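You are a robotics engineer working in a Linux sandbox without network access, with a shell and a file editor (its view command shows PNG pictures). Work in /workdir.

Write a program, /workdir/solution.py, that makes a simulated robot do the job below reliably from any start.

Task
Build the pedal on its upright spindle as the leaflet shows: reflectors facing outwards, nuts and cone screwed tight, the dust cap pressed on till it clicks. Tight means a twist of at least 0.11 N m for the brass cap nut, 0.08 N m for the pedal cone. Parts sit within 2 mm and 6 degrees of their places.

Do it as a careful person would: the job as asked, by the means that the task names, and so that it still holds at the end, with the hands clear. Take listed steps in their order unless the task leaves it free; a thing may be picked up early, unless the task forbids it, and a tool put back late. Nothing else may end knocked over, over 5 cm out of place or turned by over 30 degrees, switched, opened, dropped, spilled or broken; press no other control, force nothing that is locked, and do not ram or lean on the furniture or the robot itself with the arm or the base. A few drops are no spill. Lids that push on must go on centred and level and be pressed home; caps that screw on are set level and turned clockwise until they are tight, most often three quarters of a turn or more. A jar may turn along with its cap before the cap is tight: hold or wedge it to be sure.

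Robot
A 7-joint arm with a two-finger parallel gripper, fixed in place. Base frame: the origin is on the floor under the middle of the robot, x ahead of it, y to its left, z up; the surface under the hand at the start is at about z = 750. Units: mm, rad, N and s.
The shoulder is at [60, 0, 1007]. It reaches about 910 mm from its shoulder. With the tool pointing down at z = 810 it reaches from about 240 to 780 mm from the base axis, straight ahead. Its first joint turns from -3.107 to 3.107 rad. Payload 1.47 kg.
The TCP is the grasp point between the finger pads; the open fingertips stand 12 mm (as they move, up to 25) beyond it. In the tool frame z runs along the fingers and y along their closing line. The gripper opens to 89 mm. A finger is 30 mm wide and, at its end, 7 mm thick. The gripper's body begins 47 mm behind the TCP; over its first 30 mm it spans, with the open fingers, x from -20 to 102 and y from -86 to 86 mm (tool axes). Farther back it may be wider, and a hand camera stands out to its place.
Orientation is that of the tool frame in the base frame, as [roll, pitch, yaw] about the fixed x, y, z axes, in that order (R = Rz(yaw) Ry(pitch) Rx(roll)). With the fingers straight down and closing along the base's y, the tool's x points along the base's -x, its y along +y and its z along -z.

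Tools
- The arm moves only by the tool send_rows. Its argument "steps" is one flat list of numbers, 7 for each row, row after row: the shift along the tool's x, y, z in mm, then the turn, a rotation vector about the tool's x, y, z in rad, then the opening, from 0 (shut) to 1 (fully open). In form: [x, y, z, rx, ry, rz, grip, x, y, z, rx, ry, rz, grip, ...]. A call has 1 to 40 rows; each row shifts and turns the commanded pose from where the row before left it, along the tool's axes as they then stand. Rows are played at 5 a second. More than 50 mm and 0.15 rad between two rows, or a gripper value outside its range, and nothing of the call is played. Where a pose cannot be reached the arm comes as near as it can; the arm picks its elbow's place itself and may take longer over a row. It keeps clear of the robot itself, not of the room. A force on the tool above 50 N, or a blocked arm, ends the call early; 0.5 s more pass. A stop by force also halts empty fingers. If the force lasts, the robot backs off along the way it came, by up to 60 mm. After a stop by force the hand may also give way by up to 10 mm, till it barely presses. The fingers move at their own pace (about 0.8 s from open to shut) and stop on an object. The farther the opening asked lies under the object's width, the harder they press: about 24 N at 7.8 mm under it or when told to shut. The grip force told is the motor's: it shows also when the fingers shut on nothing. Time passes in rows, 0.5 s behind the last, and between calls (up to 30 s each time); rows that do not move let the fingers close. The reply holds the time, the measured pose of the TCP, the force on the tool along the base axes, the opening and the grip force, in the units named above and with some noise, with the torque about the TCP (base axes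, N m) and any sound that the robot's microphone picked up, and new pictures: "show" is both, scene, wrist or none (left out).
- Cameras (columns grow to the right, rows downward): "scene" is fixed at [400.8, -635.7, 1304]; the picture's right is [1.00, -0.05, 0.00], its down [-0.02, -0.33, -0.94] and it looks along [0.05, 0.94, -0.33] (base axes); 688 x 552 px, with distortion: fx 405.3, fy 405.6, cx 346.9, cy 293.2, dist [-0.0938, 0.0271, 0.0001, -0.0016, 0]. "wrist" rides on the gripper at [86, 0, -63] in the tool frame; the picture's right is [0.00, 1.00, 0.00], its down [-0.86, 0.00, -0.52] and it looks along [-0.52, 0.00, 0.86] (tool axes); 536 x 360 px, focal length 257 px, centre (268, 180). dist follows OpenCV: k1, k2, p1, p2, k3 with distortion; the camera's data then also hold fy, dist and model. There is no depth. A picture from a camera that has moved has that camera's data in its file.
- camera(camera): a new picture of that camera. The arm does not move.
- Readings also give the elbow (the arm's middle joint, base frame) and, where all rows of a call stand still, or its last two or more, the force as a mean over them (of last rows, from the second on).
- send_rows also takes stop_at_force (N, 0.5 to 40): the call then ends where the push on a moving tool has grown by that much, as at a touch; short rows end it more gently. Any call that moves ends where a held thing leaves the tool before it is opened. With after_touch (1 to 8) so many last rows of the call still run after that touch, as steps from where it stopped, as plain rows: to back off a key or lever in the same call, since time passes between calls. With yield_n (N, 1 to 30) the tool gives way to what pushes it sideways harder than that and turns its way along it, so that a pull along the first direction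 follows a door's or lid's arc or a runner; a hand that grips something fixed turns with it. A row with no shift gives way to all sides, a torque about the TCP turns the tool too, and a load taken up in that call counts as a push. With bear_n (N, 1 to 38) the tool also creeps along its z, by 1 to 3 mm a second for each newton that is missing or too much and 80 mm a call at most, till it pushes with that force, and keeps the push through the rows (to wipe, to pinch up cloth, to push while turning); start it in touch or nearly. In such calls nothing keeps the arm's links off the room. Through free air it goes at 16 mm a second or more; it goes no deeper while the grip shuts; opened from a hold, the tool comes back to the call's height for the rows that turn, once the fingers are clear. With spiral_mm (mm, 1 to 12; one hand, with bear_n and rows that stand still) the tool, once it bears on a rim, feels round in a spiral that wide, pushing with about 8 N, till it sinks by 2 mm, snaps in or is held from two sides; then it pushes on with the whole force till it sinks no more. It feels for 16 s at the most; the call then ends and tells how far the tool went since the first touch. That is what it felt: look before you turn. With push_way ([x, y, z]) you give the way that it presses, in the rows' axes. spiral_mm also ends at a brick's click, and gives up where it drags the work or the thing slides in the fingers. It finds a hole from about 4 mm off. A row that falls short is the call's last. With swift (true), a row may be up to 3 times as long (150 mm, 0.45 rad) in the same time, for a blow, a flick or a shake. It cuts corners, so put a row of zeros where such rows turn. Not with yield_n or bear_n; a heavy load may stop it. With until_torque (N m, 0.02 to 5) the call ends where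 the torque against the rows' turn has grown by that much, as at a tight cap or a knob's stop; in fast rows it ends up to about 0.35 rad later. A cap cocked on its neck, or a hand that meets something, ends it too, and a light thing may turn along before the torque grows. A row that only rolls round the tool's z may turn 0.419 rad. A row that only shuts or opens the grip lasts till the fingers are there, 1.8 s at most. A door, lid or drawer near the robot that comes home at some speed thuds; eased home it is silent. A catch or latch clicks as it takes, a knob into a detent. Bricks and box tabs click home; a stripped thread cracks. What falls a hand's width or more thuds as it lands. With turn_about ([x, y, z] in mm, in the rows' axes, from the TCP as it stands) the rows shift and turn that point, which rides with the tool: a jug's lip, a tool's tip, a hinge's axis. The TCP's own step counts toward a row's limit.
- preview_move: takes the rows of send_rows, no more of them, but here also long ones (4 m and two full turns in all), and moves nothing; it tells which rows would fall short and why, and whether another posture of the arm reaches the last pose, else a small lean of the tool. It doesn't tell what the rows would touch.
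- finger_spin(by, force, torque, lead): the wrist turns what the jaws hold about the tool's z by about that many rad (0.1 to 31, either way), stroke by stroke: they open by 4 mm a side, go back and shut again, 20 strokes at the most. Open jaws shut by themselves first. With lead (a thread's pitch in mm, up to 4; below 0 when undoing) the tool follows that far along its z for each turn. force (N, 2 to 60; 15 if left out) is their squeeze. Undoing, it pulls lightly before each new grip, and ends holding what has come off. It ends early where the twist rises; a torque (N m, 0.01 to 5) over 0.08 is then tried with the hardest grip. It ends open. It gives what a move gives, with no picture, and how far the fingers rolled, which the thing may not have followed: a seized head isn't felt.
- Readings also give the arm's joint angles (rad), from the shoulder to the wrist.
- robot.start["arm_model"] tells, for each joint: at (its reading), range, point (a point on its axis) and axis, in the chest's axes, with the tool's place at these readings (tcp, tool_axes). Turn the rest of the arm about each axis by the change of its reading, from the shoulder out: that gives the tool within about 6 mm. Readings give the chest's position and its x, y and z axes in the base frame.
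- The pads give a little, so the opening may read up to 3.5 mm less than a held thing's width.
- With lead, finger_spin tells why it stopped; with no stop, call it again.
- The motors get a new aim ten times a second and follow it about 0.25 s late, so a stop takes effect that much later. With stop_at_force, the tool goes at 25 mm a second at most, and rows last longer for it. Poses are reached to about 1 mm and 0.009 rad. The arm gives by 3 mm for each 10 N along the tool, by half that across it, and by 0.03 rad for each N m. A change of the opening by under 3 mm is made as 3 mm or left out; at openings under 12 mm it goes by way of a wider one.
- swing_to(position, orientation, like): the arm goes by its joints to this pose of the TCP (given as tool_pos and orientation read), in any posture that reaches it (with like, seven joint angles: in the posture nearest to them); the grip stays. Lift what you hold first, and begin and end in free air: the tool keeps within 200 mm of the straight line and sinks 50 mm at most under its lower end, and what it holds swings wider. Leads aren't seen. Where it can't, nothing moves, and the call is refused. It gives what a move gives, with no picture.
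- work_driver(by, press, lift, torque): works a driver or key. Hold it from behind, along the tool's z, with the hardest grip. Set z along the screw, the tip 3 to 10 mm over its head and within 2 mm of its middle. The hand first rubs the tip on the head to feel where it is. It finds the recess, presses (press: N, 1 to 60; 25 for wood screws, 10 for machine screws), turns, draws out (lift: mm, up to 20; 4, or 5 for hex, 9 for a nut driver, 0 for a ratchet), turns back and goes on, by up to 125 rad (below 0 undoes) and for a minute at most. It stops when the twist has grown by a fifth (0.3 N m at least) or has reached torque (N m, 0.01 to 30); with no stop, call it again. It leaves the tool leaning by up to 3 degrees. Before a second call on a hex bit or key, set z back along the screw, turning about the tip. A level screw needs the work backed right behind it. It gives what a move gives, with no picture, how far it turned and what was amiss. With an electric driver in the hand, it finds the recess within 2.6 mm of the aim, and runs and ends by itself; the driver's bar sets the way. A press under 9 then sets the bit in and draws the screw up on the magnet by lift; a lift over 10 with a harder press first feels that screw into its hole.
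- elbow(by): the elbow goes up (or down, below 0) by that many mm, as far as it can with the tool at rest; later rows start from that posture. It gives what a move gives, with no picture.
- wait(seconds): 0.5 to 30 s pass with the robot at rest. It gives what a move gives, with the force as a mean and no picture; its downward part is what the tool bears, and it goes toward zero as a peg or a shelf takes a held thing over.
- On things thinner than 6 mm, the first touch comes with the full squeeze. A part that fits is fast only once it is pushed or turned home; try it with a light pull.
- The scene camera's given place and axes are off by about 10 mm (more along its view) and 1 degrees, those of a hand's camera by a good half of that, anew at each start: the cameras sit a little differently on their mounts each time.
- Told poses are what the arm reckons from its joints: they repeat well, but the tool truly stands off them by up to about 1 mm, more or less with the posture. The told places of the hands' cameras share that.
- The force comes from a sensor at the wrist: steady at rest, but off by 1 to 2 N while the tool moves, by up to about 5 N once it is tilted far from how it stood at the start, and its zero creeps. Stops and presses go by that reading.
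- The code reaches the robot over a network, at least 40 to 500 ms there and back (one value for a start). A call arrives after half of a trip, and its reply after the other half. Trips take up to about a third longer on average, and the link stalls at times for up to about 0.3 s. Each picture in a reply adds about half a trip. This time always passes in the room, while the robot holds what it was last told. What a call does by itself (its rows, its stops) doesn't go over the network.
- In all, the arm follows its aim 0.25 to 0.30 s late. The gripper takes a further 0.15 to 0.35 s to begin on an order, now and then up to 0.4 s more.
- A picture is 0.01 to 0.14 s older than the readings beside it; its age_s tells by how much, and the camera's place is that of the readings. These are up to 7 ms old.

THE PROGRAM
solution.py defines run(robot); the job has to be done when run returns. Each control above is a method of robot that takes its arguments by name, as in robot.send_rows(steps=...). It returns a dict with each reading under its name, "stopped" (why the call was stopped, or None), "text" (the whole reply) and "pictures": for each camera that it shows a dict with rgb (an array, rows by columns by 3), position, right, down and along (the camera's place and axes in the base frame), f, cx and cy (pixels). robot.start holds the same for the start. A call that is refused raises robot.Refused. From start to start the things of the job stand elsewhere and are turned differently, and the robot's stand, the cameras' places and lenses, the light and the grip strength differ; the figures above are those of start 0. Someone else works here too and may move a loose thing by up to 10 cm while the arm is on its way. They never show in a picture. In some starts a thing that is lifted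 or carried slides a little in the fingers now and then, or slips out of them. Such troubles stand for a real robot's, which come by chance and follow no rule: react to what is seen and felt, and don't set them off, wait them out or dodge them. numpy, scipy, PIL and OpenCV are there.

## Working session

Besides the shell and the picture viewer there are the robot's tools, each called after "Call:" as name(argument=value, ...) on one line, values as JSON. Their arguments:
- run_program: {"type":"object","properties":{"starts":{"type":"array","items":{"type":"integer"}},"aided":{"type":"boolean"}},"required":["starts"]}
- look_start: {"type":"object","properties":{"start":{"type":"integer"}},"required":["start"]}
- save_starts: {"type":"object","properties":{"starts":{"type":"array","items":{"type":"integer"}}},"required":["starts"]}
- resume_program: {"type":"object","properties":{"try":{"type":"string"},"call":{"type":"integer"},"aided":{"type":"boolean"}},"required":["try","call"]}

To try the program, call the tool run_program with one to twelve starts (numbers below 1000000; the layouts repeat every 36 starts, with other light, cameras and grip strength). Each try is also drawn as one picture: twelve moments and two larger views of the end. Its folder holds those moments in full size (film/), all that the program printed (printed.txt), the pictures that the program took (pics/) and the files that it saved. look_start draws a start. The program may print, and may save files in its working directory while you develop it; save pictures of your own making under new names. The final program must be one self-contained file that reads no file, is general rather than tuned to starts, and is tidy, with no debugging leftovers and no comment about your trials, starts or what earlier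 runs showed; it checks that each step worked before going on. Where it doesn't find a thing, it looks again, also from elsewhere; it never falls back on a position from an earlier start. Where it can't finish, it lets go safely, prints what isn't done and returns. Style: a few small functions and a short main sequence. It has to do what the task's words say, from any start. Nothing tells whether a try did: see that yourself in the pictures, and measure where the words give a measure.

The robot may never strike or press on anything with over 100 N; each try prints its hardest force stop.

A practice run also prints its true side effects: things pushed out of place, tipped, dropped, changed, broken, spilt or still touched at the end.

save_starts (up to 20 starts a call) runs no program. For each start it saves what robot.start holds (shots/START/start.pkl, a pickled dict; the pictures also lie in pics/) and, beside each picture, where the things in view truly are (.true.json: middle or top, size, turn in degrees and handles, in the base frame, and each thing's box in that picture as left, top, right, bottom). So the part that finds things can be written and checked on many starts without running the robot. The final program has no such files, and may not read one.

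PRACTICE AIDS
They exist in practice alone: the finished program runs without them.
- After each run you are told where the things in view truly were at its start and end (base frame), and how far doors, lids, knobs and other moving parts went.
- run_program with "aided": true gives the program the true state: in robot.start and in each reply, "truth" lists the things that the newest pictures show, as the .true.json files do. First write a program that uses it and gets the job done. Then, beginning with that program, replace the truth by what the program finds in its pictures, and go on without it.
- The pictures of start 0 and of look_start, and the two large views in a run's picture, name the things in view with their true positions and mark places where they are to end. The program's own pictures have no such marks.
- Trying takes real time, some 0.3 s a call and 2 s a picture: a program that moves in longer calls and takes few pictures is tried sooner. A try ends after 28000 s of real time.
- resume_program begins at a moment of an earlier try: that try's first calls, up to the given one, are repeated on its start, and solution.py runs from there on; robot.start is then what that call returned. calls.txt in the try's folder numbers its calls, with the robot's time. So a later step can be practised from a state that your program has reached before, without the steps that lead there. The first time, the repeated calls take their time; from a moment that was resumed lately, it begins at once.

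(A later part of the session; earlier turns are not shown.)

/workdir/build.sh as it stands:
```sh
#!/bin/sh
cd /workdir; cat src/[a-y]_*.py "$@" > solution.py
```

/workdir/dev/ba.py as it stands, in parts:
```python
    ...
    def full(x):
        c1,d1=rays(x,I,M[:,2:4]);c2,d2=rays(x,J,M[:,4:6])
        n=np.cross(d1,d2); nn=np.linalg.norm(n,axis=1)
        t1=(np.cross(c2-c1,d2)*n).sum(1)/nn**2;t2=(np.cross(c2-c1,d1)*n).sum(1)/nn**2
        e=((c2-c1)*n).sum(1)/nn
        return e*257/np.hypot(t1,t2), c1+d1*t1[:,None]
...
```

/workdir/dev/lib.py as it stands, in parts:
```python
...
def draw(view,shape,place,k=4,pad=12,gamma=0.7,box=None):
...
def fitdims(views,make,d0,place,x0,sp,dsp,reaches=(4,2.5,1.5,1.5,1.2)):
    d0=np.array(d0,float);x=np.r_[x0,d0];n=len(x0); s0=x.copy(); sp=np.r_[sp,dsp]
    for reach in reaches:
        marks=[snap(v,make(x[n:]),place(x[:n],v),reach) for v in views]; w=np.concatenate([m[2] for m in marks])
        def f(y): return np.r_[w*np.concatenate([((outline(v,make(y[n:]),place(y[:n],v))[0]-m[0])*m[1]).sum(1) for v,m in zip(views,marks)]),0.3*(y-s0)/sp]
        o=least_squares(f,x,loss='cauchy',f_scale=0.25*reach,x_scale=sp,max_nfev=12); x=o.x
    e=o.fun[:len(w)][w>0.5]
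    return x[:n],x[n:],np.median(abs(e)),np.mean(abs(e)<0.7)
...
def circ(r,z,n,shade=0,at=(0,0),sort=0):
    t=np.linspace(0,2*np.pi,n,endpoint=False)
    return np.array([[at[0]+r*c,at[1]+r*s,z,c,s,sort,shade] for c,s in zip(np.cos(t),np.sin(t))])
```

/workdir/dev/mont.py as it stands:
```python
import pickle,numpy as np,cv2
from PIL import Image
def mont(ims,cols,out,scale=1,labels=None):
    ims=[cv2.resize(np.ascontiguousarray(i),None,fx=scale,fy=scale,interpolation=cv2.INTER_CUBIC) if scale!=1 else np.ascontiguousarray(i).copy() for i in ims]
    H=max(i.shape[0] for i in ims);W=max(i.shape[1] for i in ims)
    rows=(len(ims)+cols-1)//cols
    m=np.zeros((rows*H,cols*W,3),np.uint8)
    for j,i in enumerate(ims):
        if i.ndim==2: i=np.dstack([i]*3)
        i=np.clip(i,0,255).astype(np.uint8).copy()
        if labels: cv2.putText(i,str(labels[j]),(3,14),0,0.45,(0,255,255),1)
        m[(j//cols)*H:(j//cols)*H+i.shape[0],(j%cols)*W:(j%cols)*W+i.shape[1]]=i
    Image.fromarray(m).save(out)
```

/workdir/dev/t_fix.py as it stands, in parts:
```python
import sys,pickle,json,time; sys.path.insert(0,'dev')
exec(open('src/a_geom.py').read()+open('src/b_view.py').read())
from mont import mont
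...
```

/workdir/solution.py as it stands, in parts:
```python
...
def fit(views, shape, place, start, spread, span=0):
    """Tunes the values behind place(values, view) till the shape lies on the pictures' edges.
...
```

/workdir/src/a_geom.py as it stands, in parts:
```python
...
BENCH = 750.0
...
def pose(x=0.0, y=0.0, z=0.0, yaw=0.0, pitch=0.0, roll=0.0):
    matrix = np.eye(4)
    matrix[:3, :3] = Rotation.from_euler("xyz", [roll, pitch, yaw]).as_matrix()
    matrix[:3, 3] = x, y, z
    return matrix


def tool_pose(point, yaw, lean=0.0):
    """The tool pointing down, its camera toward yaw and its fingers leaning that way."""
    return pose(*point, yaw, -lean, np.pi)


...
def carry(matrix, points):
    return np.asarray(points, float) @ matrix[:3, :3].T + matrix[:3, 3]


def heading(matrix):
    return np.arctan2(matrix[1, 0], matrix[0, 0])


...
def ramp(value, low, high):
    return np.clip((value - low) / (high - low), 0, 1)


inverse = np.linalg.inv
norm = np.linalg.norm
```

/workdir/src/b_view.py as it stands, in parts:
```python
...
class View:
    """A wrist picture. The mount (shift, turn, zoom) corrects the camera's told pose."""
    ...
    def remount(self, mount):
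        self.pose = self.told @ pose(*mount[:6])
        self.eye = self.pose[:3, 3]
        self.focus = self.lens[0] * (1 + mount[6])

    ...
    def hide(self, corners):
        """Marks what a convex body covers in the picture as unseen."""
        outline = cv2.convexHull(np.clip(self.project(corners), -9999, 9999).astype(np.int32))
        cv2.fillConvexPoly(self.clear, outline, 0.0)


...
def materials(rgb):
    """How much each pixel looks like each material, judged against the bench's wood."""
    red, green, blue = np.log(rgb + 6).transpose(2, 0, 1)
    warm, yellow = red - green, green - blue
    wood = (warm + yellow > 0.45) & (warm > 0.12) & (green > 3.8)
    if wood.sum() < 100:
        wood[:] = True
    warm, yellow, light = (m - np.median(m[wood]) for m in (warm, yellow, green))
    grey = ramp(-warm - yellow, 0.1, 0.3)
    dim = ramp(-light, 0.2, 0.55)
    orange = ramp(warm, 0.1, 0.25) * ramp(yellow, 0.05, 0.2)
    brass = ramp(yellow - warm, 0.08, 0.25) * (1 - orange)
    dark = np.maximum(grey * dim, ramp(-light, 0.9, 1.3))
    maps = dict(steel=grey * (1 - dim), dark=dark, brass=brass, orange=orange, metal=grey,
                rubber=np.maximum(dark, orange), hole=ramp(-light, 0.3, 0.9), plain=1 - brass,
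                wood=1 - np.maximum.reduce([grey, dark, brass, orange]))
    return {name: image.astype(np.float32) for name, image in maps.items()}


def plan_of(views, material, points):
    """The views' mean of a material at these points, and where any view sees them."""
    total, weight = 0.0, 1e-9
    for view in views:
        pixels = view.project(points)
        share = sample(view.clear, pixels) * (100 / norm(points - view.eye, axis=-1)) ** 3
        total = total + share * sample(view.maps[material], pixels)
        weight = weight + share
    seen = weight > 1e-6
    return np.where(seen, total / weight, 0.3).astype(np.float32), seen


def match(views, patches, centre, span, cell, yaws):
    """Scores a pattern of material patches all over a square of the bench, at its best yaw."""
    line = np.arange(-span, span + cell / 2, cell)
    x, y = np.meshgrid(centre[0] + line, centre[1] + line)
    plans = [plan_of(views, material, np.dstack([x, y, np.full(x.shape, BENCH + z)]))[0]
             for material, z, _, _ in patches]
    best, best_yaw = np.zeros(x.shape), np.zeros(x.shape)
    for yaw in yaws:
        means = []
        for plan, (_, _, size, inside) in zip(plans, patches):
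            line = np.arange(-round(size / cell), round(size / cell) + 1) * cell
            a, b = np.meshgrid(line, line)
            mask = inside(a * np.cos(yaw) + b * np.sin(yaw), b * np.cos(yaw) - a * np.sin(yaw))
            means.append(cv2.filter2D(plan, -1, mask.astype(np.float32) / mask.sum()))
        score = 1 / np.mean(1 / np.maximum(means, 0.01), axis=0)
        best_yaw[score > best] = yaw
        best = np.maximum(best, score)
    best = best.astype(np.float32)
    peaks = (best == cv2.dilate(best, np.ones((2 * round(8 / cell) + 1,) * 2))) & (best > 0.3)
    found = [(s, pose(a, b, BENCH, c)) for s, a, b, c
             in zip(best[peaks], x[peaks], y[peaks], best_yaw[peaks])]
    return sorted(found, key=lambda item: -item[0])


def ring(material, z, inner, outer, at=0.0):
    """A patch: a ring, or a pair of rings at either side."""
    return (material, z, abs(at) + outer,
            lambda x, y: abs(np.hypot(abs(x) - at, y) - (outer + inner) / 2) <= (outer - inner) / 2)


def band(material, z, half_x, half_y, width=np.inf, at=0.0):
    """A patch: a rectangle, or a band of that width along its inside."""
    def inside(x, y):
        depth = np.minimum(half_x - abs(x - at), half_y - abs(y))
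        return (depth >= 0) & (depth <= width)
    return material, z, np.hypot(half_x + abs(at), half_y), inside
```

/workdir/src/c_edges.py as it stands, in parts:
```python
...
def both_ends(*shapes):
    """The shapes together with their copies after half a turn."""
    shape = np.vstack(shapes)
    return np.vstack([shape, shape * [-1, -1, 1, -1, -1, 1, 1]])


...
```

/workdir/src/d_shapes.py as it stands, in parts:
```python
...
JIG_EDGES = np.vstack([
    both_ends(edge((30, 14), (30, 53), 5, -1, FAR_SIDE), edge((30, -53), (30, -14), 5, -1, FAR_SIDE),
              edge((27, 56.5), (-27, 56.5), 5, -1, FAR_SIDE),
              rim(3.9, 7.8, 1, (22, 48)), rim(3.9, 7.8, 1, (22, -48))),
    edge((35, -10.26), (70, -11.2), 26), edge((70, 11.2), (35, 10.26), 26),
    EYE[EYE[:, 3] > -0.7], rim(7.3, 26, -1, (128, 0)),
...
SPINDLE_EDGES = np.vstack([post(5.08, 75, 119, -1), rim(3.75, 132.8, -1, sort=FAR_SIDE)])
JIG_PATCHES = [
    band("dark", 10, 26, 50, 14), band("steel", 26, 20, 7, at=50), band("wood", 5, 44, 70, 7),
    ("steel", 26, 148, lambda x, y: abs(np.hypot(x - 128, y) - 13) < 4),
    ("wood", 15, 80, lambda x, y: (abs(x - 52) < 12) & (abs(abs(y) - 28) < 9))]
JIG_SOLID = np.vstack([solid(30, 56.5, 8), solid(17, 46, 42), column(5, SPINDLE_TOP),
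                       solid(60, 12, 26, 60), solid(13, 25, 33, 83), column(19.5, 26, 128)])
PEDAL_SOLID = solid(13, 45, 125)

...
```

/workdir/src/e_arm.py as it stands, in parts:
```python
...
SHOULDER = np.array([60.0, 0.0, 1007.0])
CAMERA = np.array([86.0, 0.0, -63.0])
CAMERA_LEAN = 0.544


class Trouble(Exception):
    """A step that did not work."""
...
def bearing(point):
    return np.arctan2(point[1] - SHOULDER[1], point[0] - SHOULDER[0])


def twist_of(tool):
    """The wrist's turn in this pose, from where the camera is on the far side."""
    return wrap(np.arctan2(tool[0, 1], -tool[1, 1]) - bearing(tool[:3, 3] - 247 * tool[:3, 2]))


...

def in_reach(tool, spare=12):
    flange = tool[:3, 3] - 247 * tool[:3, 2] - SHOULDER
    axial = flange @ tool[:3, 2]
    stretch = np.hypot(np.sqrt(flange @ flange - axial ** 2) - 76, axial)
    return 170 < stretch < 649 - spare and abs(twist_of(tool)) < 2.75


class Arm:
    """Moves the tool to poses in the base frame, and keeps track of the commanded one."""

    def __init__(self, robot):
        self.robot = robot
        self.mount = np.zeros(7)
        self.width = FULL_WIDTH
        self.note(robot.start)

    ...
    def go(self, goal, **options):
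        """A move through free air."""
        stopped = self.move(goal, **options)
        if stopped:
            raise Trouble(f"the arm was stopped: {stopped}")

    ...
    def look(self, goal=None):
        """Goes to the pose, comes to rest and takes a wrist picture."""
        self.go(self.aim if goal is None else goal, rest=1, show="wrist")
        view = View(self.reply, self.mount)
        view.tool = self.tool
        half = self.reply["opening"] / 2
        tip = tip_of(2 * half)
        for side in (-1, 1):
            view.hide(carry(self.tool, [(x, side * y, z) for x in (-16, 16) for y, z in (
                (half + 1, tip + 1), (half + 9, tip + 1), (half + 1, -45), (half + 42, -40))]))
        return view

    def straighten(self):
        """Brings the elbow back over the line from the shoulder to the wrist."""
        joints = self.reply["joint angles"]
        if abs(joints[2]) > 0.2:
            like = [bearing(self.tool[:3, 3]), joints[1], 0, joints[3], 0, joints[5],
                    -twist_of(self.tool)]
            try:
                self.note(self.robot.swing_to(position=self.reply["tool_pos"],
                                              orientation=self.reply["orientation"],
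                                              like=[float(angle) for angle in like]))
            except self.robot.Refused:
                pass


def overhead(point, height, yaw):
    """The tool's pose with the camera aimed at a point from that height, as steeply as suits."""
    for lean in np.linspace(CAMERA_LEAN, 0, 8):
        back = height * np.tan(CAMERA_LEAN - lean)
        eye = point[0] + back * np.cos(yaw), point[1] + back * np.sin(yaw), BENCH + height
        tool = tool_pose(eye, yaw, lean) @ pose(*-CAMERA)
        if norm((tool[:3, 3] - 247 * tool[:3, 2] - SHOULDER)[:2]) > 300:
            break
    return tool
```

```bash
cd /workdir && python3 - <<'E'
s=open('src/b_view.py').read()
a=s.index('def match('); b=s.index('def ring(')
s=s[:a]+'''def match(views, patches, centre, half_x, half_y, cell, yaws):
    """Scores a pattern of material patches all over a rectangle of the bench round a pose.

    Returns the scores and poses of the peaks, the best first.
    """
    border = max(size for _, _, size, _ in patches)
    x, y = np.meshgrid(*(np.arange(-half - border, half + border, cell) for half in (half_x, half_y)))
    plans = [plan_of(views, material, carry(centre, np.dstack([x, y, np.full(x.shape, z)])))
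             for material, z, _, _ in patches]
    best, best_yaw = np.zeros(x.shape, np.float32), np.zeros(x.shape)
    for yaw in yaws:
        means = []
        for plan, (_, _, size, inside) in zip(plans, patches):
            line = np.arange(-round(size / cell), round(size / cell) + 1) * cell
            a, b = np.meshgrid(line, line)
            mask = inside(a * np.cos(yaw) + b * np.sin(yaw), b * np.cos(yaw) - a * np.sin(yaw))
            means.append(cv2.filter2D(plan, -1, mask.astype(np.float32) / mask.sum()))
        score = 1 / np.mean(1 / np.maximum(means, 0.01), axis=0)
        best_yaw[score > best] = yaw
        best = np.maximum(best, score)
    best[(abs(x) > half_x) | (abs(y) > half_y)] = 0
    peaks = (best == cv2.dilate(best, np.ones((2 * round(8 / cell) + 1,) * 2))) & (best > 0.35)
    found = [(score, centre @ pose(a, b, 0, yaw)) for score, a, b, yaw
             in zip(best[peaks], x[peaks], y[peaks], best_yaw[peaks])]
    return sorted(found, key=lambda item: -item[0])


'''+s[b:]
s=s.replace('''    """The views' mean of a material at these points, and where any view sees them."""''','''    """The views' mean of a material at these points; nearer views count for more."""''')
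s=s.replace('''    seen = weight > 1e-6
    return np.where(seen, total / weight, 0.3).astype(np.float32), seen
''','''    return np.where(weight > 1e-6, total / weight, 0.3).astype(np.float32)
''')
open('src/b_view.py','w').write(s)
s=open('src/d_shapes.py').read()
s=s.replace('''PEDAL_SOLID =''','''LEAFLET_PATCHES = [
    band("steel", 20, 6, 200, at=10), band("wood", 0, 6, 200, at=-10),
    ("steel", 15, 210, lambda x, y: (abs(x - 8) < 6) & (abs(abs(y) - 200) < 8)),
    ("wood", 0, 230, lambda x, y: (abs(x) < 6) & (abs(abs(y) - 220) < 8))]
LEAFLET_SOLID = np.array([
    (x, y, z) for z in np.arange(0, 270, 7.5) for x in np.linspace(0.51 * z, 193 - 0.22 * z, 20)
    for y in (np.linspace(-210, 210, 57) if x == 0.51 * z else (-210, 210))])
PEDAL_SOLID =''')
open('src/d_shapes.py','w').write(s)
s=open('src/e_arm.py').read()
s=s.replace('''            view.hide(carry(self.tool, [(x, side * y, z) for x in (-16, 16) for y, z in (
                (half + 1, tip + 1), (half + 9, tip + 1), (half + 1, -45), (half + 42, -40))]))''','''            view.hide(carry(self.tool, [(x, side * y, z) for x in (-16, 16) for y, z in (
                (half + 1, tip + 1), (half + 9, tip + 1), (half + 1, -45), (half + 20, -45))]))''')
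open('src/e_arm.py','w').write(s)
E
cat > src/f_bench.py <<'E'


# ---------------------------------------------------------------- finding things

def find_jig(arm):
    """Looks over the bench till the fixture shows, and calibrates the camera on it."""
    first = np.clip(bearing(arm.tool[:3, 3]), -0.6, 0.6)
    ways = sorted((-1.1, -0.55, 0, 0.55, 1.1), key=lambda way: abs(way - first))
    for distance, height in ((500, 420), (600, 400), (400, 400)):
        for way in ways:
            centre = pose(*SHOULDER[:2], BENCH, way) @ pose(distance)
            view = arm.look(overhead(centre[:2, 3], height, way))
            yaws = np.radians(np.arange(-90, 90, 4))
            for score, place in match([view], JIG_PATCHES, centre, 220, 300, 4, yaws)[:1]:
                (x, y, yaw), share = fit([view], JIG_EDGES, lambda v, _: pose(*v[:2], BENCH, v[2]),
                                         [*place[:2, 3], heading(place)], [5, 5, 0.1], 6)
                if score > 0.6 and share > 0.45:
                    jig = calibrate(arm, pose(x, y, BENCH, yaw))
                    if jig is not None:
                        return jig
    raise Trouble("the fixture was not found")


def calibrate(arm, jig):
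    """Fits the camera's mount and the fixture's pose to views from all round the spindle."""
    def place(values, view):
        view.remount(values[4:])
        return pose(*values[:4])

    yaw = bearing(jig[:3, 3])
    arm.go(tool_pose(carry(jig, [0, 0, 300]), yaw))
    arm.straighten()
    views = [arm.look(tool_pose(carry(jig, [0, 0, z]), yaw + twist, lean)) for twist, z, lean in (
        (0, 250, 0), (0.8, 185, 0.3), (1.6, 250, 0), (1.6, 172, 0), (0, 172, 0),
        (-0.8, 190, -0.4), (-1.6, 172, 0), (-1.6, 250, 0))]
    spread = [8, 8, 1, 0.03, 5, 5, 5, 0.01, 0.01, 0.01, 0.01]
    values, _ = fit(views, JIG_EDGES, place, [*jig[:3, 3], heading(jig), *np.zeros(7)], spread, 15)
    values, share = fit(views, np.vstack([JIG_EDGES, SPINDLE_EDGES]), place, values, spread)
    if share < 0.35:
        return None
    arm.mount = values[4:]
    return pose(*values[:4])


def within_reach(tool):
    """The pose, drawn toward the robot as far as it takes to be reached."""
    for _ in range(30):
        if stretch_of(tool) < LONGEST:
            break
        tool = pose(*(pose(yaw=bearing(tool[:3, 3]))[:2, 0] * -10)) @ tool
    return tool


def sweep(arm, jig):
    """Views of the whole working area from above."""
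    sides = np.linspace(-380, 380, 5) * (-1 if carry(inverse(jig), arm.tool[:3, 3])[1] > 0 else 1)
    return [arm.look(within_reach(overhead(carry(jig, [20, side, 0]), 340, heading(jig))))
            for side in sides]
E
python3 - <<'E'
s=open('/workdir/src/e_arm.py').read()
a=s.index('def in_reach'); b=s.index('class Arm')
s=s[:a]+'''def stretch_of(tool):
    """How far the wrist is from the shoulder in this pose."""
    flange = tool[:3, 3] - 247 * tool[:3, 2] - SHOULDER
    axial = flange @ tool[:3, 2]
    return np.hypot(np.sqrt(flange @ flange - axial ** 2) - 76, axial)


def in_reach(tool):
    return 150 < stretch_of(tool) < LONGEST and abs(twist_of(tool)) < 2.6


'''+s[b:]
s=s.replace("CAMERA = np","LONGEST = 635.0\nCAMERA = np")
open('/workdir/src/e_arm.py','w').write(s)
E
cat > dev/run_survey.py <<'E'

import pickle
LOG=[]
TAG=['find']
_look=Arm.look
def look(self,goal=None):
    v=_look(self,goal); LOG.append((TAG[0],dict(self.reply))); return v
Arm.look=look
_cal=calibrate
def calibrate(arm,jig):
    TAG[0]='cal'; r=_cal(arm,jig); TAG[0]='find'; return r
def run(robot):
    np.set_printoptions(precision=3,suppress=True,linewidth=150)
    arm=Arm(robot)
    try:
        jig=find_jig(arm); print(len(LOG),jig[:3,3],np.degrees(heading(jig)).round(2),arm.mount)
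        TAG[0]='survey'
        sweep(arm,jig); print(max(abs(r['joint angles'][2]) for t,r in LOG))
        LOG.append(('jig',(jig,arm.mount)))
        T={(x['name'],*x['centre'][:2]) for t,r in LOG[:-1] for x in r['truth'] if 'leaflet' not in x['name']}
        TAG[0]='near'
        for n,x,y in sorted(T,key=lambda t:bearing(t[1:])):
            arm.look(within_reach(overhead((x,y),270,bearing((x,y))))) if carry(inverse(jig),[x,y,750])[0]<100 else None
    finally:
        pickle.dump(LOG,open('log.pkl','wb'))
E
./build.sh dev/run_survey.py; df -h . | tail -1; du -sh runs
```

```text
/dev/vda        252G  1.6G   80G   2% /
129M	runs
```

Call:
run_program(starts=[108,109,110], aided=true)

```text
start 108: the program ran to its end; ended at 76 s after 28 calls; force stops 0; side effects: none; picture: runs/014_start108/film.png
truly, at the start (base frame, mm): pedal ball cage middle [514.0, 132.0, 753.0], turned 32.0 degrees; pedal frame middle [537.0, 218.0, 791.0], turned 55.0 degrees; pedal barrel middle [433.0, 439.0, 778.0], turned -7.0 degrees; rubber pedal block middle [283.0, 561.0, 783.0], turned -47.0 degrees; rubber pedal block middle [306.0, 314.0, 783.0], turned 121.0 degrees; pedal end plate middle [740.0, -21.0, 756.0], turned 174.0 degrees; pedal ball cage middle [467.0, 482.0, 753.0], turned 6.0 degrees; brass cap nut middle [645.0, 122.0, 756.0], turned -169.0 degrees; brass cap nut middle [792.0, 257.0, 756.0], turned 107.0 degrees; pedal cone middle [534.0, 97.0, 755.0], turned 41.0 degrees; pedal dust cap middle [621.0, 189.0, 766.0], turned 52.0 degrees
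truly, at the end (base frame, mm): pedal ball cage middle [514.0, 132.0, 753.0], turned 32.0 degrees; pedal frame middle [537.0, 218.0, 791.0], turned 55.0 degrees; pedal barrel middle [433.0, 439.0, 778.0], turned -7.0 degrees; rubber pedal block middle [283.0, 561.0, 783.0], turned -47.0 degrees; rubber pedal block middle [306.0, 314.0, 783.0], turned 121.0 degrees; pedal end plate middle [740.0, -21.0, 756.0], turned 174.0 degrees; pedal ball cage middle [467.0, 482.0, 753.0], turned 6.0 degrees; brass cap nut middle [645.0, 122.0, 756.0], turned -169.0 degrees; brass cap nut middle [792.0, 257.0, 756.0], turned 107.0 degrees; pedal cone middle [534.0, 97.0, 755.0], turned 41.0 degrees; pedal dust cap middle [621.0, 189.0, 766.0], turned 52.0 degrees; pedal leaflet middle [689.0, 505.0, 883.0], turned -45.0 degrees
12 [509.758 326.642 749.796] 44.78 [ 4.56   1.069  6.464 -0.004 -0.008 -0.006  0.003]
0.543

start 109: the program ran to its end; ended at 67 s after 26 calls; force stops 0; side effects: none; picture: runs/014_start109/film.png
truly, at the start (base frame, mm): pedal ball cage middle [636.0, 149.0, 753.0], turned -59.0 degrees; pedal frame middle [454.0, 230.0, 791.0], turned 157.0 degrees; pedal barrel middle [284.0, 223.0, 778.0], turned 19.0 degrees; rubber pedal block middle [436.0, 355.0, 783.0], turned 132.0 degrees; rubber pedal block middle [529.0, 263.0, 783.0], turned -92.0 degrees; pedal end plate middle [555.0, 0.0, 756.0], turned 154.0 degrees; pedal ball cage middle [544.0, 185.0, 753.0], turned -113.0 degrees; brass cap nut middle [840.0, -46.0, 756.0], turned -111.0 degrees; brass cap nut middle [445.0, 125.0, 756.0], turned -57.0 degrees; pedal cone middle [765.0, -42.0, 755.0], turned -20.0 degrees; pedal dust cap middle [728.0,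 -114.0, 766.0], turned -128.0 degrees
truly, at the end (base frame, mm): pedal ball cage middle [636.0, 149.0, 753.0], turned -59.0 degrees; pedal frame middle [454.0, 230.0, 791.0], turned 157.0 degrees; pedal barrel middle [284.0, 223.0, 778.0], turned 19.0 degrees; rubber pedal block middle [436.0, 355.0, 783.0], turned 132.0 degrees; rubber pedal block middle [529.0, 263.0, 783.0], turned -92.0 degrees; pedal end plate middle [555.0, 0.0, 756.0], turned 154.0 degrees; pedal ball cage middle [544.0, 185.0, 753.0], turned -113.0 degrees; brass cap nut middle [840.0, -46.0, 756.0], turned -111.0 degrees; brass cap nut middle [445.0, 125.0, 756.0], turned -57.0 degrees; pedal cone middle [765.0, -42.0, 755.0], turned -20.0 degrees; pedal dust cap middle [728.0, -114.0, 766.0], turned -128.0 degrees
9 [615.057  78.077 749.257] 44.79 [-0.593  1.304  0.515  0.013  0.009  0.002  0.003]
2.258

start 110: the program crashed; ended at 57 s after 15 calls; force stops 0; side effects: none; picture: runs/014_start110/film.png
truly, at the start (base frame, mm): pedal ball cage middle [419.0, 311.0, 753.0], turned 28.0 degrees; pedal frame middle [345.0, 386.0, 791.0], turned -4.0 degrees; pedal barrel middle [598.0, 155.0, 778.0], turned 89.0 degrees; rubber pedal block middle [438.0, 376.0, 783.0], turned -164.0 degrees; rubber pedal block middle [553.0, 285.0, 783.0], turned -178.0 degrees; pedal end plate middle [695.0, 148.0, 756.0], turned 143.0 degrees; pedal ball cage middle [592.0, 323.0, 753.0], turned -123.0 degrees; brass cap nut middle [667.0, 36.0, 756.0], turned 120.0 degrees; brass cap nut middle [717.0, 67.0, 756.0], turned -32.0 degrees; pedal cone middle [751.0, -64.0, 755.0], turned 15.0 degrees; pedal dust cap middle [626.0, 221.0, 766.0], turned -31.0 degrees
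truly, at the end (base frame, mm): pedal ball cage middle [419.0, 311.0, 753.0], turned 28.0 degrees; pedal frame middle [345.0, 386.0, 791.0], turned -4.0 degrees; pedal barrel middle [598.0, 155.0, 778.0], turned 89.0 degrees; rubber pedal block middle [438.0, 376.0, 783.0], turned -164.0 degrees; rubber pedal block middle [553.0, 285.0, 783.0], turned -178.0 degrees; pedal end plate middle [695.0, 148.0, 756.0], turned 143.0 degrees; pedal ball cage middle [592.0, 323.0, 753.0], turned -123.0 degrees; brass cap nut middle [667.0, 36.0, 756.0], turned 120.0 degrees; pedal cone middle [751.0, -64.0, 755.0], turned 15.0 degrees; pedal dust cap middle [626.0, 221.0, 766.0], turned -31.0 degrees
truly, parts that move: light switch rocker turns from -7 (shut) to 7 (open) degrees: 7 at the start, 7 to 7 on the way, 7 at the end
Traceback (most recent call last):
  File "solution.py", line 623, in run
    jig=find_jig(arm); print(len(LOG),jig[:3,3],np.degrees(heading(jig)).round(2),arm.mount)
  File "solution.py", line 570, in find_jig
    raise Trouble("the fixture was not found")
<run_path>.Trouble: the fixture was not found
```

```bash
cd /workdir && cat > dev/t_find.py <<'E'
exec(open('dev/lib.py').read())
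def mk(r,m):
    v=View(r,m); v.clear[232:,:170]=0; v.clear[232:,360:]=0; return v
for s in (108,109,110):
    L=pickle.load(open(f'runs/014_start{s}/log.pkl','rb'))
    ims=[]
    for t,r in L:
        if t=='find':
            v=mk(r,np.zeros(7)); way=bearing(v.eye); centre=pose(60,0,BENCH,way)@pose(500)
            for score,place in match([v],JIG_PATCHES,centre,220,300,4,np.radians(np.arange(-90,90,4)))[:1]:
                (x, y, yaw), share = fit([v], JIG_EDGES, lambda v, _: pose(*v[:2], BENCH, v[2]),[*place[:2, 3], heading(place)], [5, 5, 0.1], 6)
                print(s,round(way,2),score,place[:2,3],heading(place).round(2),x.round(),y.round(),round(share,2))
            ims.append(r['pictures']['wrist']['rgb'])
        if s==109 and t!='jig': print(t,r['tool_pos'],r['joint angles'],r['elbow'])
mont(ims[:2],2,'pics/a.png')
E
python3 dev/t_find.py
```

```text
108 -0.55 0.50320965 [ 641.524 -352.485] -2.12 640.0 -346.0 0.07
108 0.0 0.507548 [423.595 184.799] -1.36 428.0 178.0 0.09
108 -1.1 0.4840629 [ 606.52  -431.281] -1.14 610.0 -431.0 0.02
108 0.55 0.62535733 [519.371 329.657] 0.8 515.0 333.0 0.7
109 0.55 0.741181 [614.964  81.673] 0.79 615.0 83.0 0.82
find [451.0, 239.7, 1071.6] [0.351, -0.464, 0.178, 2.389, 0.148, 0.667, -0.113] [-23.0, -20.0, 1291.9]
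cal [614.5, 82.5, 1000.2] [0.119, 0.291, 0.031, 1.576, -0.005, 1.274, 0.003] [193.0, 17.9, 1273.1]
cal [615.3, 82.7, 934.6] [-0.051, 0.206, 0.136, 1.951, 0.278, 0.808, -1.044] [171.1, 2.0, 1283.0]
cal [615.2, 82.3, 999.8] [-0.012, 0.297, 0.19, 1.576, -0.061, 1.274, -1.564] [195.0, 8.1, 1271.9]
cal [614.3, 82.3, 920.6] [-0.014, 0.344, 0.187, 1.738, -0.073, 1.065, -1.552] [207.1, 8.1, 1264.9]
cal [614.8, 82.7, 921.6] [0.162, 0.342, -0.016, 1.73, 0.007, 1.073, -0.003] [206.0, 22.8, 1265.0]
cal [615.4, 82.5, 940.0] [0.093, 0.609, -0.08, 1.26, 0.29, 1.597, 0.632] [270.1, 15.0, 1217.3]
cal [614.4, 82.5, 921.3] [0.36, 0.349, -0.244, 1.735, 0.101, 1.07, 1.534] [202.9, 40.0, 1265.1]
cal [614.9, 82.7, 999.8] [0.36, 0.298, -0.25, 1.576, 0.077, 1.274, 1.55] [191.1, 35.2, 1272.1]
survey [331.9, 333.1, 991.8] [0.998, -0.483, -0.103, 2.639, -0.248, 0.454, 0.304] [16.1, -79.0, 1290.9]
survey [466.3, 198.5, 991.6] [1.047, -0.473, -0.641, 2.552, -0.171, 0.468, -0.26] [39.0, -99.0, 1287.1]
survey [599.7, 62.5, 992.1] [1.557, -0.279, -1.475, 2.161, 0.148, 0.604, -0.86] [111.0, -76.0, 1290.1]
survey [734.0, -71.4, 990.9] [2.21, -0.716, -2.149, 1.463, -0.187, 0.894, -0.867] [222.8, -145.0, 1208.9]
survey [771.0, -181.4, 991.6] [2.36, -0.976, -2.258, 0.899, -0.239, 1.19, -1.016] [274.0, -155.0, 1144.2]
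near [687.7, -107.1, 922.3] [2.513, -0.351, -2.677, 1.993, -0.417, 0.302, 0.304] [190.9, -65.9, 1266.1]
near [723.9, -39.4, 921.9] [2.543, -0.469, -2.566, 1.852, -0.574, 0.386, 0.398] [218.2, -73.0, 1248.1]
near [798.9, -43.2, 920.9] [2.632, -0.733, -2.55, 1.463, -0.661, 0.559, 0.391] [273.9, -85.9, 1195.0]
near [513.8, 0.3, 921.7] [2.421, 0.323, -2.328, 2.634, 0.747, 0.243, -0.555] [40.9, 67.1, 1296.0]
near [596.9, 138.7, 921.7] [2.281, -0.176, -2.061, 2.304, -0.499, 0.237, 0.377] [144.1, -27.0, 1290.9]
near [446.6, 124.7, 934.6] [1.162, -0.545, -0.836, 2.583, -0.646, 0.712, 0.475] [48.1, -127.0, 1275.9]
near [505.0, 170.4, 922.4] [1.239, -0.258, -0.948, 2.56, -0.684, 0.241, 0.517] [86.0, -55.9, 1297.9]
near [493.1, 243.4, 921.9] [1.429, -0.161, -0.97, 2.512, -0.506, 0.199, 0.389] [100.1, -23.9, 1300.9]
near [430.5, 215.7, 925.1] [1.274, -0.447, -0.81, 2.655, -0.747, 0.415, 0.538] [69.0, -101.0, 1287.0]
near [406.3, 327.6, 921.9] [1.504, -0.225, -0.819, 2.576, -0.583, 0.204, 0.442] [96.1, -33.0, 1300.9]
near [309.1, 247.9, 944.3] [1.51, -0.639, -0.67, 2.599, -0.49, 0.96, 0.391] [84.0, -142.8, 1267.0]
110 0.55 0.6087041 [302.654 162.871] -0.81 312.0 169.0 0.09
110 -0.0 0.7725772 [536.706 234.572] 0.73 541.0 235.0 0.36
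110 1.1 0.53155977 [-17.791 465.563] 1.56 -18.0 466.0 0.0
110 -0.55 0.46657556 [498.922 -12.143] -1.22 499.0 -9.0 0.02
110 -1.1 0.39053497 [ 630.093 -468.599] -1.69 640.0 -471.0 0.13
110 0.55 0.54663897 [571.503 252.375] 0.65 569.0 259.0 0.17
110 -0.0 0.5931285 [464.01    7.462] -0.87 468.0 3.0 0.11
110 1.1 0.5257927 [ 58.044 543.835] 1.55 60.0 543.0 0.01
110 -0.55 0.46303397 [583.442 -72.166] -1.42 584.0 -68.0 0.13
110 -1.1 0.4808555 [ 643.972 -510.216] -1.34 651.0 -511.0 0.03
110 0.55 0.6251527 [535.037 212.649] 0.8 540.0 217.0 0.29
110 -0.0 0.8050986 [540.559 234.86 ] 0.73 537.0 231.0 0.26
110 1.1 0.6288411 [154.444 319.788] 2.46 155.0 325.0 0.07
110 -0.55 0.46754915 [427.574  56.084] -1.14 426.0 58.0 0.02
```

View /workdir/pics/a.png

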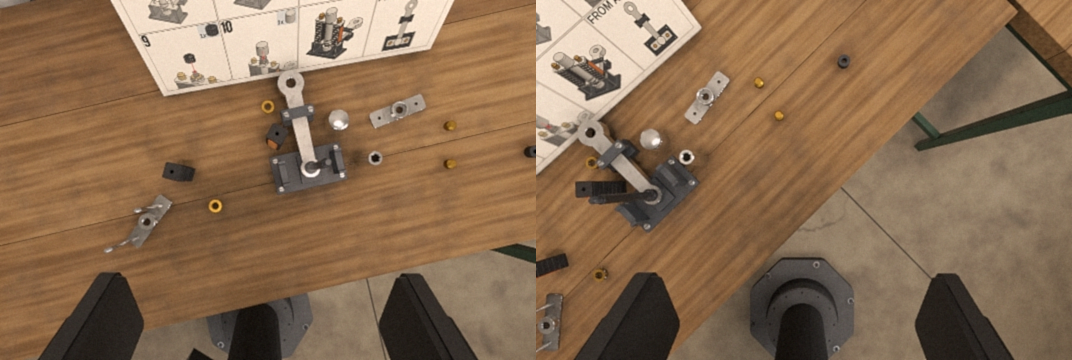

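```bash
cd /workdir && python3 - <<'E'
s=open('src/d_shapes.py').read()
a=s.index('JIG_PATCHES'); b=s.index('JIG_SOLID')
s=s[:a]+'''JIG_PATCHES = [
    band("metal", 10, 26, 52, 14), band("shade", 10, 26, 52, 14), band("wood", 5, 44, 70, 7),
    band("steel", 26, 20, 7, at=50), band("shade", 30, 6, 12, at=83),
    ("steel", 26, 148, lambda x, y: abs(np.hypot(x - 128, y) - 13) < 4),
    ("wood", 10, 135, lambda x, y: (abs(x - 80) < 38) & (abs(abs(y) - 45) < 18))]
'''+s[b:]
open('src/d_shapes.py','w').write(s)
s=open('src/b_view.py').read()
s=s.replace("plain=1 - brass,","plain=1 - brass,\n                shade=ramp(-light, -0.2, 0.3),")
open('src/b_view.py','w').write(s)
s=open('src/e_arm.py').read()
a=s.index('def overhead')
s=s[:a]+'''def overhead(point, height, yaw):
    """The tool's pose with the camera at that height, looking steeply down at a point."""
    for lean in np.linspace(0.25, 0, 4):
        back = height * np.tan(0.35 - lean)
        eye = point[0] + back * np.cos(yaw), point[1] + back * np.sin(yaw), BENCH + height
        tool = tool_pose(eye, yaw, lean) @ pose(*-CAMERA)
        if norm((tool[:3, 3] - 247 * tool[:3, 2] - SHOULDER)[:2]) > 330:
            break
    for _ in range(30):
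        if stretch_of(tool) > LONGEST:
            tool = pose(*(pose(yaw=bearing(tool[:3, 3]))[:2, 0] * -10)) @ tool
    return tool
'''
s=s.replace("CAMERA_LEAN = 0.544\n","").replace("abs(joints[2]) > 0.2:","abs(joints[2]) > 0.3:")
open('src/e_arm.py','w').write(s)
s=open('src/f_bench.py').read()
a=s.index('def find_jig'); b=s.index('def calibrate')
s=s[:a]+'''def spot_jig(view, centre):
    """The fixture's rough pose in one view, or None."""
    yaws = np.radians(np.arange(-90, 90, 4))
    for _, rough in match([view], JIG_PATCHES, centre, 220, 300, 4, yaws)[:3]:
        for score, place in match([view], JIG_PATCHES, rough, 8, 8, 2, yaws[20:26] / 2)[:1]:
            (x, y, yaw), share = fit([view], JIG_EDGES, lambda v, _: pose(*v[:2], BENCH, v[2]),
                                     [*place[:2, 3], heading(place)], [5, 5, 0.1], 4)
            if score > 0.6 and share > 0.42:
                return pose(x, y, BENCH, yaw)
    return None


def find_jig(arm):
    """Looks over the bench till the fixture shows, and calibrates the camera on it."""
    first = np.clip(bearing(arm.tool[:3, 3]), -0.6, 0.6)
    ways = sorted((-1.0, -0.5, 0, 0.5, 1.0), key=lambda way: abs(way - first))
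    for distance, height in ((540, 420), (620, 400), (440, 400)):
        for way in ways:
            centre = pose(*SHOULDER[:2], BENCH, way) @ pose(distance)
            jig = spot_jig(arm.look(overhead(centre[:2, 3], height, way)), centre)
            arm.straighten()
            jig = jig if jig is None else calibrate(arm, jig)
            if jig is not None:
                return jig
    raise Trouble("the fixture was not found")


'''+s[b:]
a=s.index('def within_reach')
s=s[:a]+'''def sweep(arm, jig):
    """Views of the whole working area from above."""
    sides = np.linspace(-380, 380, 5) * (-1 if carry(inverse(jig), arm.tool[:3, 3])[1] > 0 else 1)
    views = []
    for side in sides:
        views.append(arm.look(overhead(carry(jig, [abs(side) / 8 + 50, side, 0]), 350, heading(jig))))
        arm.straighten()
    return views
'''
open('src/f_bench.py','w').write(s)
E
cat > dev/t_find.py <<'E'
exec(open('dev/lib.py').read())
def mk(r,m):
    v=View(r,m); v.clear[232:,:170]=0; v.clear[232:,360:]=0; return v
R=[(s,r) for s in (108,109,110) for t,r in pickle.load(open(f'runs/014_start{s}/log.pkl','rb')) if t=='find']
R+=[(s,pickle.load(open(f'shots/{s}/start.pkl','rb'))) for s in range(0,36,3)]
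for s,r in R:
    v=mk(r,np.zeros(7)); way=bearing(v.eye); centre=pose(60,0,BENCH,way)@pose(500)
    t=time.time(); j=spot_jig(v,centre); t=time.time()-t
    print(s,round(way,2),[(round(float(a),2),p[:2,3].round()) for a,p in match([v],JIG_PATCHES,centre,220,300,4,np.radians(np.arange(-90,90,4)))[:2]],None if j is None else (j[:2,3].round(),np.degrees(heading(j)).round()),round(t,1))
E
python3 dev/t_find.py
```

```text
108 -0.55 [(0.64, array([ 678., -300.])), (0.63, array([ 735., -231.]))] None 0.9
108 0.0 [(0.65, array([ 660., -107.])), (0.64, array([ 668., -123.]))] None 0.9
108 -1.1 [(0.58, array([ 607., -431.])), (0.55, array([ 626., -479.]))] None 0.9
108 0.55 [(0.9, array([512., 334.])), (0.75, array([484., 341.]))] (array([515., 333.]), np.float64(45.0)) 0.7
109 0.55 [(0.77, array([620.,  80.])), (0.71, array([627.,  93.]))] (array([615.,  83.]), np.float64(45.0)) 0.7
110 0.55 [(0.81, array([535., 221.])), (0.69, array([559., 235.]))] None 0.9
110 -0.0 [(0.81, array([533., 239.])), (0.67, array([549., 259.]))] None 0.9
110 1.1 [(0.56, array([175., 740.])), (0.56, array([542., 473.]))] None 0.9
110 -0.55 [(0.6, array([532., -80.])), (0.57, array([509., -65.]))] None 0.9
110 -1.1 [(0.47, array([ 634., -467.])), (0.41, array([ 616., -485.]))] None 0.8
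110 0.55 [(0.69, array([570., 247.])), (0.68, array([531., 218.]))] None 0.9
110 -0.0 [(0.61, array([624., 299.])), (0.59, array([580., 255.]))] None 0.9
110 1.1 [(0.65, array([603., 514.])), (0.58, array([553., 476.]))] None 0.9
110 -0.55 [(0.55, array([ 590., -123.])), (0.54, array([ 611., -150.]))] None 0.8
110 -1.1 [(0.58, array([ 637., -514.])), (0.36, array([ 321., -221.]))] None 0.9
110 0.55 [(0.73, array([542., 217.])), (0.65, array([504., 217.]))] None 0.8
110 -0.0 [(0.83, array([541., 239.])), (0.68, array([557., 259.]))] None 0.9
110 1.1 [(0.66, array([137., 320.])), (0.63, array([119., 338.]))] None 0.9
110 -0.55 [(0.65, array([463., -17.])), (0.63, array([484., -35.]))] None 0.8
110 -1.1 [(0.37, array([ 435., -155.])), (0.36, array([ 460., -151.]))] None 0.8
0 0.91 [(0.91, array([510., 319.])), (0.73, array([526., 332.]))] (array([510., 322.]), np.float64(45.0)) 0.7
3 -0.28 [(0.64, array([ 639., -330.])), (0.62, array([403.,  92.]))] None 0.9
6 -0.54 [(0.95, array([441., -80.])), (0.67, array([502., -65.]))] (array([442., -81.]), np.float64(-0.0)) 0.7
9 1.78 [(0.58, array([ 70., 403.])), (0.58, array([ 85., 389.]))] None 0.9
12 -0.73 [(0.9, array([ 435., -229.])), (0.68, array([ 477., -176.]))] (array([ 436., -227.]), np.float64(0.0)) 0.7
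15 1.45 [(0.58, array([246., 385.])), (0.57, array([206., 422.]))] None 0.9
18 0.61 [(0.91, array([535., 298.])), (0.77, array([551., 309.]))] (array([541., 296.]), np.float64(45.0)) 0.7
21 1.32 [(0.88, array([441., 312.])), (0.55, array([389., 321.]))] (array([439., 313.]), np.float64(45.0)) 0.7
24 -0.25 [(0.65, array([ 602., -349.])), (0.64, array([ 595., -153.]))] None 0.8
27 1.77 [(0.66, array([ 47., 365.])), (0.54, array([-83., 681.]))] None 0.9
30 1.59 [(0.57, array([116., 357.])), (0.56, array([113., 321.]))] None 0.9
33 0.89 [(0.87, array([471., 285.])), (0.67, array([477., 332.]))] (array([472., 289.]), np.float64(45.0)) 0.6
```

```bash
cd /workdir && cat > dev/t_x.py <<'E'
exec(open('dev/lib.py').read())
def mk(r,m):
    v=View(r,m); v.clear[232:,:170]=0; v.clear[232:,360:]=0; return v
ims=[]
R=[pickle.load(open(f'runs/014_start110/log.pkl','rb'))[0][1]]+[pickle.load(open(f'shots/{s}/start.pkl','rb')) for s in (2,38-36+0,6)]
for r in R:
    v=mk(r,np.zeros(7)); way=bearing(v.eye); centre=pose(60,0,BENCH,way)@pose(500)
    rough=match([v],JIG_PATCHES,centre,220,300,4,np.radians(np.arange(-90,90,4)))[0][1]
    sc,place=match([v],JIG_PATCHES,rough,8,8,2,np.radians(np.arange(-5,6,2)))[0]
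    (x, y, yaw), share = fit([v], JIG_EDGES, lambda v, _: pose(*v[:2], BENCH, v[2]),[*place[:2, 3], heading(place)], [5, 5, 0.1], 4)
    print(sc,x,y,yaw,share); ims.append(draw(v,JIG_EDGES,pose(x,y,BENCH,yaw),4))
mont([ims[0],ims[1],ims[3]],3,'pics/a.png')
E
python3 dev/t_x.py
```

```text
0.80194825 540.740826376714 218.08640337659418 0.7823333804358796 0.2840095465393795
0.47180727 195.8741633960312 268.8136152083899 2.1184193240924545 0.07109004739336493
0.47180727 195.8741633960312 268.8136152083899 2.1184193240924545 0.07109004739336493
0.94933224 441.70166993333976 -80.97404258834877 -0.0003779509148431545 0.6512261580381471
```

View /workdir/pics/a.png

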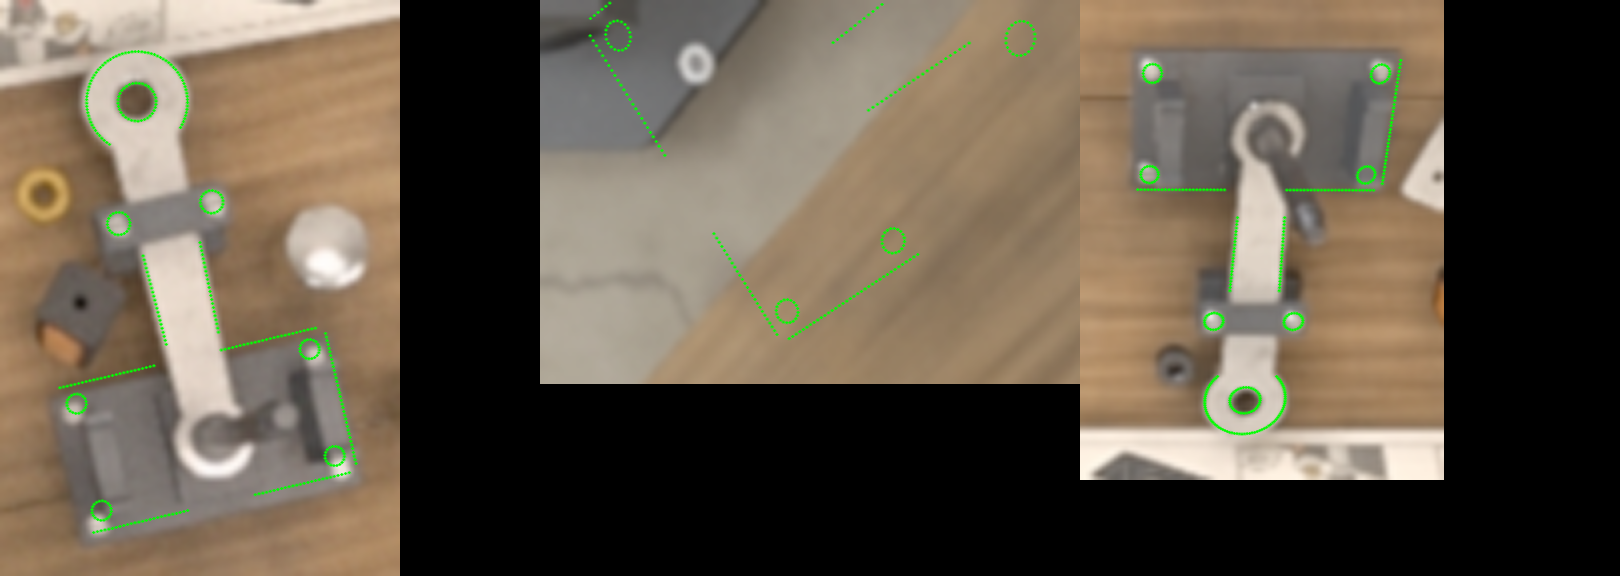

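```bash
cd /workdir && python3 - <<'E'
import json,glob,collections
D=collections.defaultdict(lambda:collections.defaultdict(set))
for s in list(range(38))+[72]:
    for f in glob.glob(f'shots/{s}/pics/*.true.json'):
        for t in json.load(open(f))['things']: D[t['name']][tuple(t['size'])].add(s)
for n in D: print(n,{k:len(v) if len(v)>6 else sorted(v) for k,v in D[n].items()})
E
cat > dev/t_x.py <<'E'
exec(open('dev/lib.py').read())
def mk(r,m):
    v=View(r,m); v.clear[232:,:170]=0; v.clear[232:,360:]=0; return v
def shape(d):
    return np.vstack([both_ends(line((d[0],14),(d[0],53),5,26,-1,1),line((d[0],-53),(d[0],-14),5,26,-1,1),line((27,d[1]),(-27,d[1]),5,30,-1,1)),
      circ(19.35,26,80,0,(d[2],0))[abs(np.linspace(0,360,80,endpoint=False)-180)>45],circ(7.3,26,36,-1,(d[2],0)),line((35,-10.26),(70,-11.2),26,24),line((70,11.2),(35,10.26),26,24),
      *[circ(3.9,7.8,16,1,(a*d[3],b*d[4])) for a in(-1,1) for b in (-1,1)],*[circ(4.3,30.7,16,1,(d[5],b*d[6])) for b in (-1,1)]])
R=[(110,pickle.load(open(f'runs/014_start110/log.pkl','rb'))[0][1])]+[(s,pickle.load(open(f'shots/{s}/start.pkl','rb'))) for s in list(range(38))+[72]]
for s,r in R:
    v=mk(r,np.zeros(7)); way=bearing(r['tool_pos']); centre=pose(60,0,BENCH,way)@pose(450)
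    sc,rough=match([v],JIG_PATCHES,centre,260,400,4,np.radians(np.arange(-90,90,4)))[0]
    if sc<0.74: continue
    sc,place=match([v],JIG_PATCHES,rough,8,8,2,np.radians(np.arange(-5,6,2)))[0]
    x,d,e,q=fitdims([v],shape,[30,56.5,128,22,48,83.1,18.1],lambda x,v:pose(x[0],x[1],750,x[2]),[*place[:2,3],heading(place)],[4,4,.05],[2,2,5,2,2,4,1],(5,4,3,2,1.5,1.5))
    print(s,round(float(sc),2),x[:2].round(),np.degrees(x[2]).round(1),d.round(1),round(q,2))
E
python3 dev/t_x.py
```

```text
pedal ball cage {(19.0, 19.0, 7.0): 39}
pedal frame {(88.0, 25.0, 83.0): 39}
pedal barrel {(19.0, 19.0, 57.0): 39}
rubber pedal block {(23.0, 24.0, 66.0): 39}
pedal end plate {(88.0, 25.0, 12.0): 39}
brass cap nut {(15.0, 15.0, 13.0): 39}
pedal cone {(19.0, 18.0, 11.0): 39}
pedal dust cap {(31.0, 31.0, 32.0): 39}
pedal leaflet {(420.0, 193.0, 265.0): 10}
110 0.8 [537. 215.] 44.6 [ 34.4  46.2 133.6  23.   50.   86.8  19.2] 0.8
0 0.91 [509. 321.] 45.2 [ 31.9  60.6 130.   23.4  48.7  84.5  18.4] 0.89
1 0.8 [610.  70.] 44.6 [ 32.2  46.8 127.5  20.8  47.7  82.8  18.1] 0.85
2 0.87 [547. 218.] 44.8 [ 32.6  66.5 131.3  24.2  48.9  85.4  19.5] 0.75
4 0.88 [473. 361.] 45.1 [ 34.5  56.6 130.6  23.5  49.1  83.6  18.6] 0.9
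5 0.89 [535. 147.] 45.4 [ 31.   51.3 128.2  21.9  48.4  83.5  18.9] 0.81
6 0.95 [441. -81.] 0.0 [ 32.   44.6 129.7  22.4  48.7  83.7  18.4] 0.89
7 0.95 [367. 321.] 45.0 [ 30.8  55.3 125.4  21.8  47.4  81.4  18.3] 0.97
8 0.93 [333. 366.] 45.0 [ 31.6  49.4 125.9  21.8  47.   81.8  17.6] 0.93
9 0.83 [448. 320.] 45.7 [ 33.7  50.8 135.4  24.5  49.4  88.1  19.5] 0.95
10 0.84 [387. 358.] 45.1 [ 29.6  58.7 125.2  22.7  47.6  81.1  18.4] 0.86
11 0.91 [ 380. -377.] 0.5 [ 36.4  55.5 124.7  21.3  46.9  82.7  18.1] 0.88
12 0.89 [ 436. -226.] 0.1 [ 30.9  56.  127.1  22.3  48.1  82.5  18.2] 0.99
13 0.93 [401. 287.] 45.4 [ 30.9  55.5 125.6  21.8  47.   81.4  17.9] 0.9
14 0.82 [393. 294.] 45.1 [ 31.7  57.3 131.7  23.2  49.4  86.   18.6] 0.94
15 0.87 [475. 432.] 44.0 [ 32.8  58.3 132.2  22.8  48.4  85.5  18.8] 0.92
18 0.91 [540. 296.] 44.7 [ 31.8  56.5 128.9  21.1  47.4  82.5  18.1] 0.82
19 0.9 [406. 370.] 45.3 [ 31.2  52.9 127.2  21.9  47.5  81.1  18.4] 0.83
20 0.91 [482. 223.] 0.6 [ 21.7  58.1 124.   21.8  46.7  79.7  16.8] 0.8
21 0.89 [440. 313.] 44.8 [ 31.5  54.1 127.4  23.1  47.7  82.4  18.4] 0.91
22 0.85 [438. 402.] 44.7 [ 31.4  56.9 129.4  21.3  49.2  84.2  18.2] 0.83
23 0.86 [500. 259.] 45.2 [ 31.2  50.6 126.7  21.9  47.6  82.3  18.3] 0.94
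24 0.94 [478. 289.] 45.2 [ 33.7  57.2 130.7  22.2  48.   84.9  17.7] 0.84
25 0.94 [443. 327.] 44.9 [ 31.7  57.7 131.1  22.6  48.9  84.9  18.2] 0.89
26 0.92 [459. 274.] 44.5 [ 31.3  53.8 123.   23.9  48.   81.   18.1] 0.83
27 0.86 [401. 295.] 45.4 [ 23.   71.1 131.4  22.2  48.3  84.3  18.4] 0.86
28 0.9 [630. -82.] 0.2 [ 32.3  56.5 129.   22.3  48.3  82.9  17.8] 0.88
29 0.91 [506. 186.] 44.4 [ 31.1  51.  128.3  22.5  48.1  83.1  18.4] 0.88
30 0.77 [446. 318.] 45.8 [ 23.6  57.4 132.1  23.7  52.2  84.9  18.9] 0.78
31 0.89 [398. 357.] 44.7 [ 24.9  53.5 126.3  22.2  47.5  81.9  18.5] 0.89
32 0.92 [441. 404.] 44.8 [ 29.9  58.7 127.7  22.4  47.5  82.8  18.6] 0.94
33 0.88 [472. 289.] 45.2 [ 31.1  59.5 127.9  21.7  47.8  82.8  18.2] 0.9
34 0.87 [459. 279.] 44.8 [ 27.6  64.6 127.5  22.   48.8  82.7  18.2] 0.89
35 0.94 [550. 276.] 44.9 [ 32.   55.9 127.4  22.6  48.   84.3  18.2] 0.84
36 0.93 [498. 316.] 45.4 [ 30.8  55.4 125.3  21.8  47.5  81.4  18.1] 0.87
37 0.84 [606.  68.] 44.4 [ 31.3  45.7 126.6  22.2  46.7  81.2  17.7] 0.9
72 0.87 [507. 320.] 44.5 [ 32.5  66.7 131.   23.8  48.4  83.7  19.1] 0.88
```

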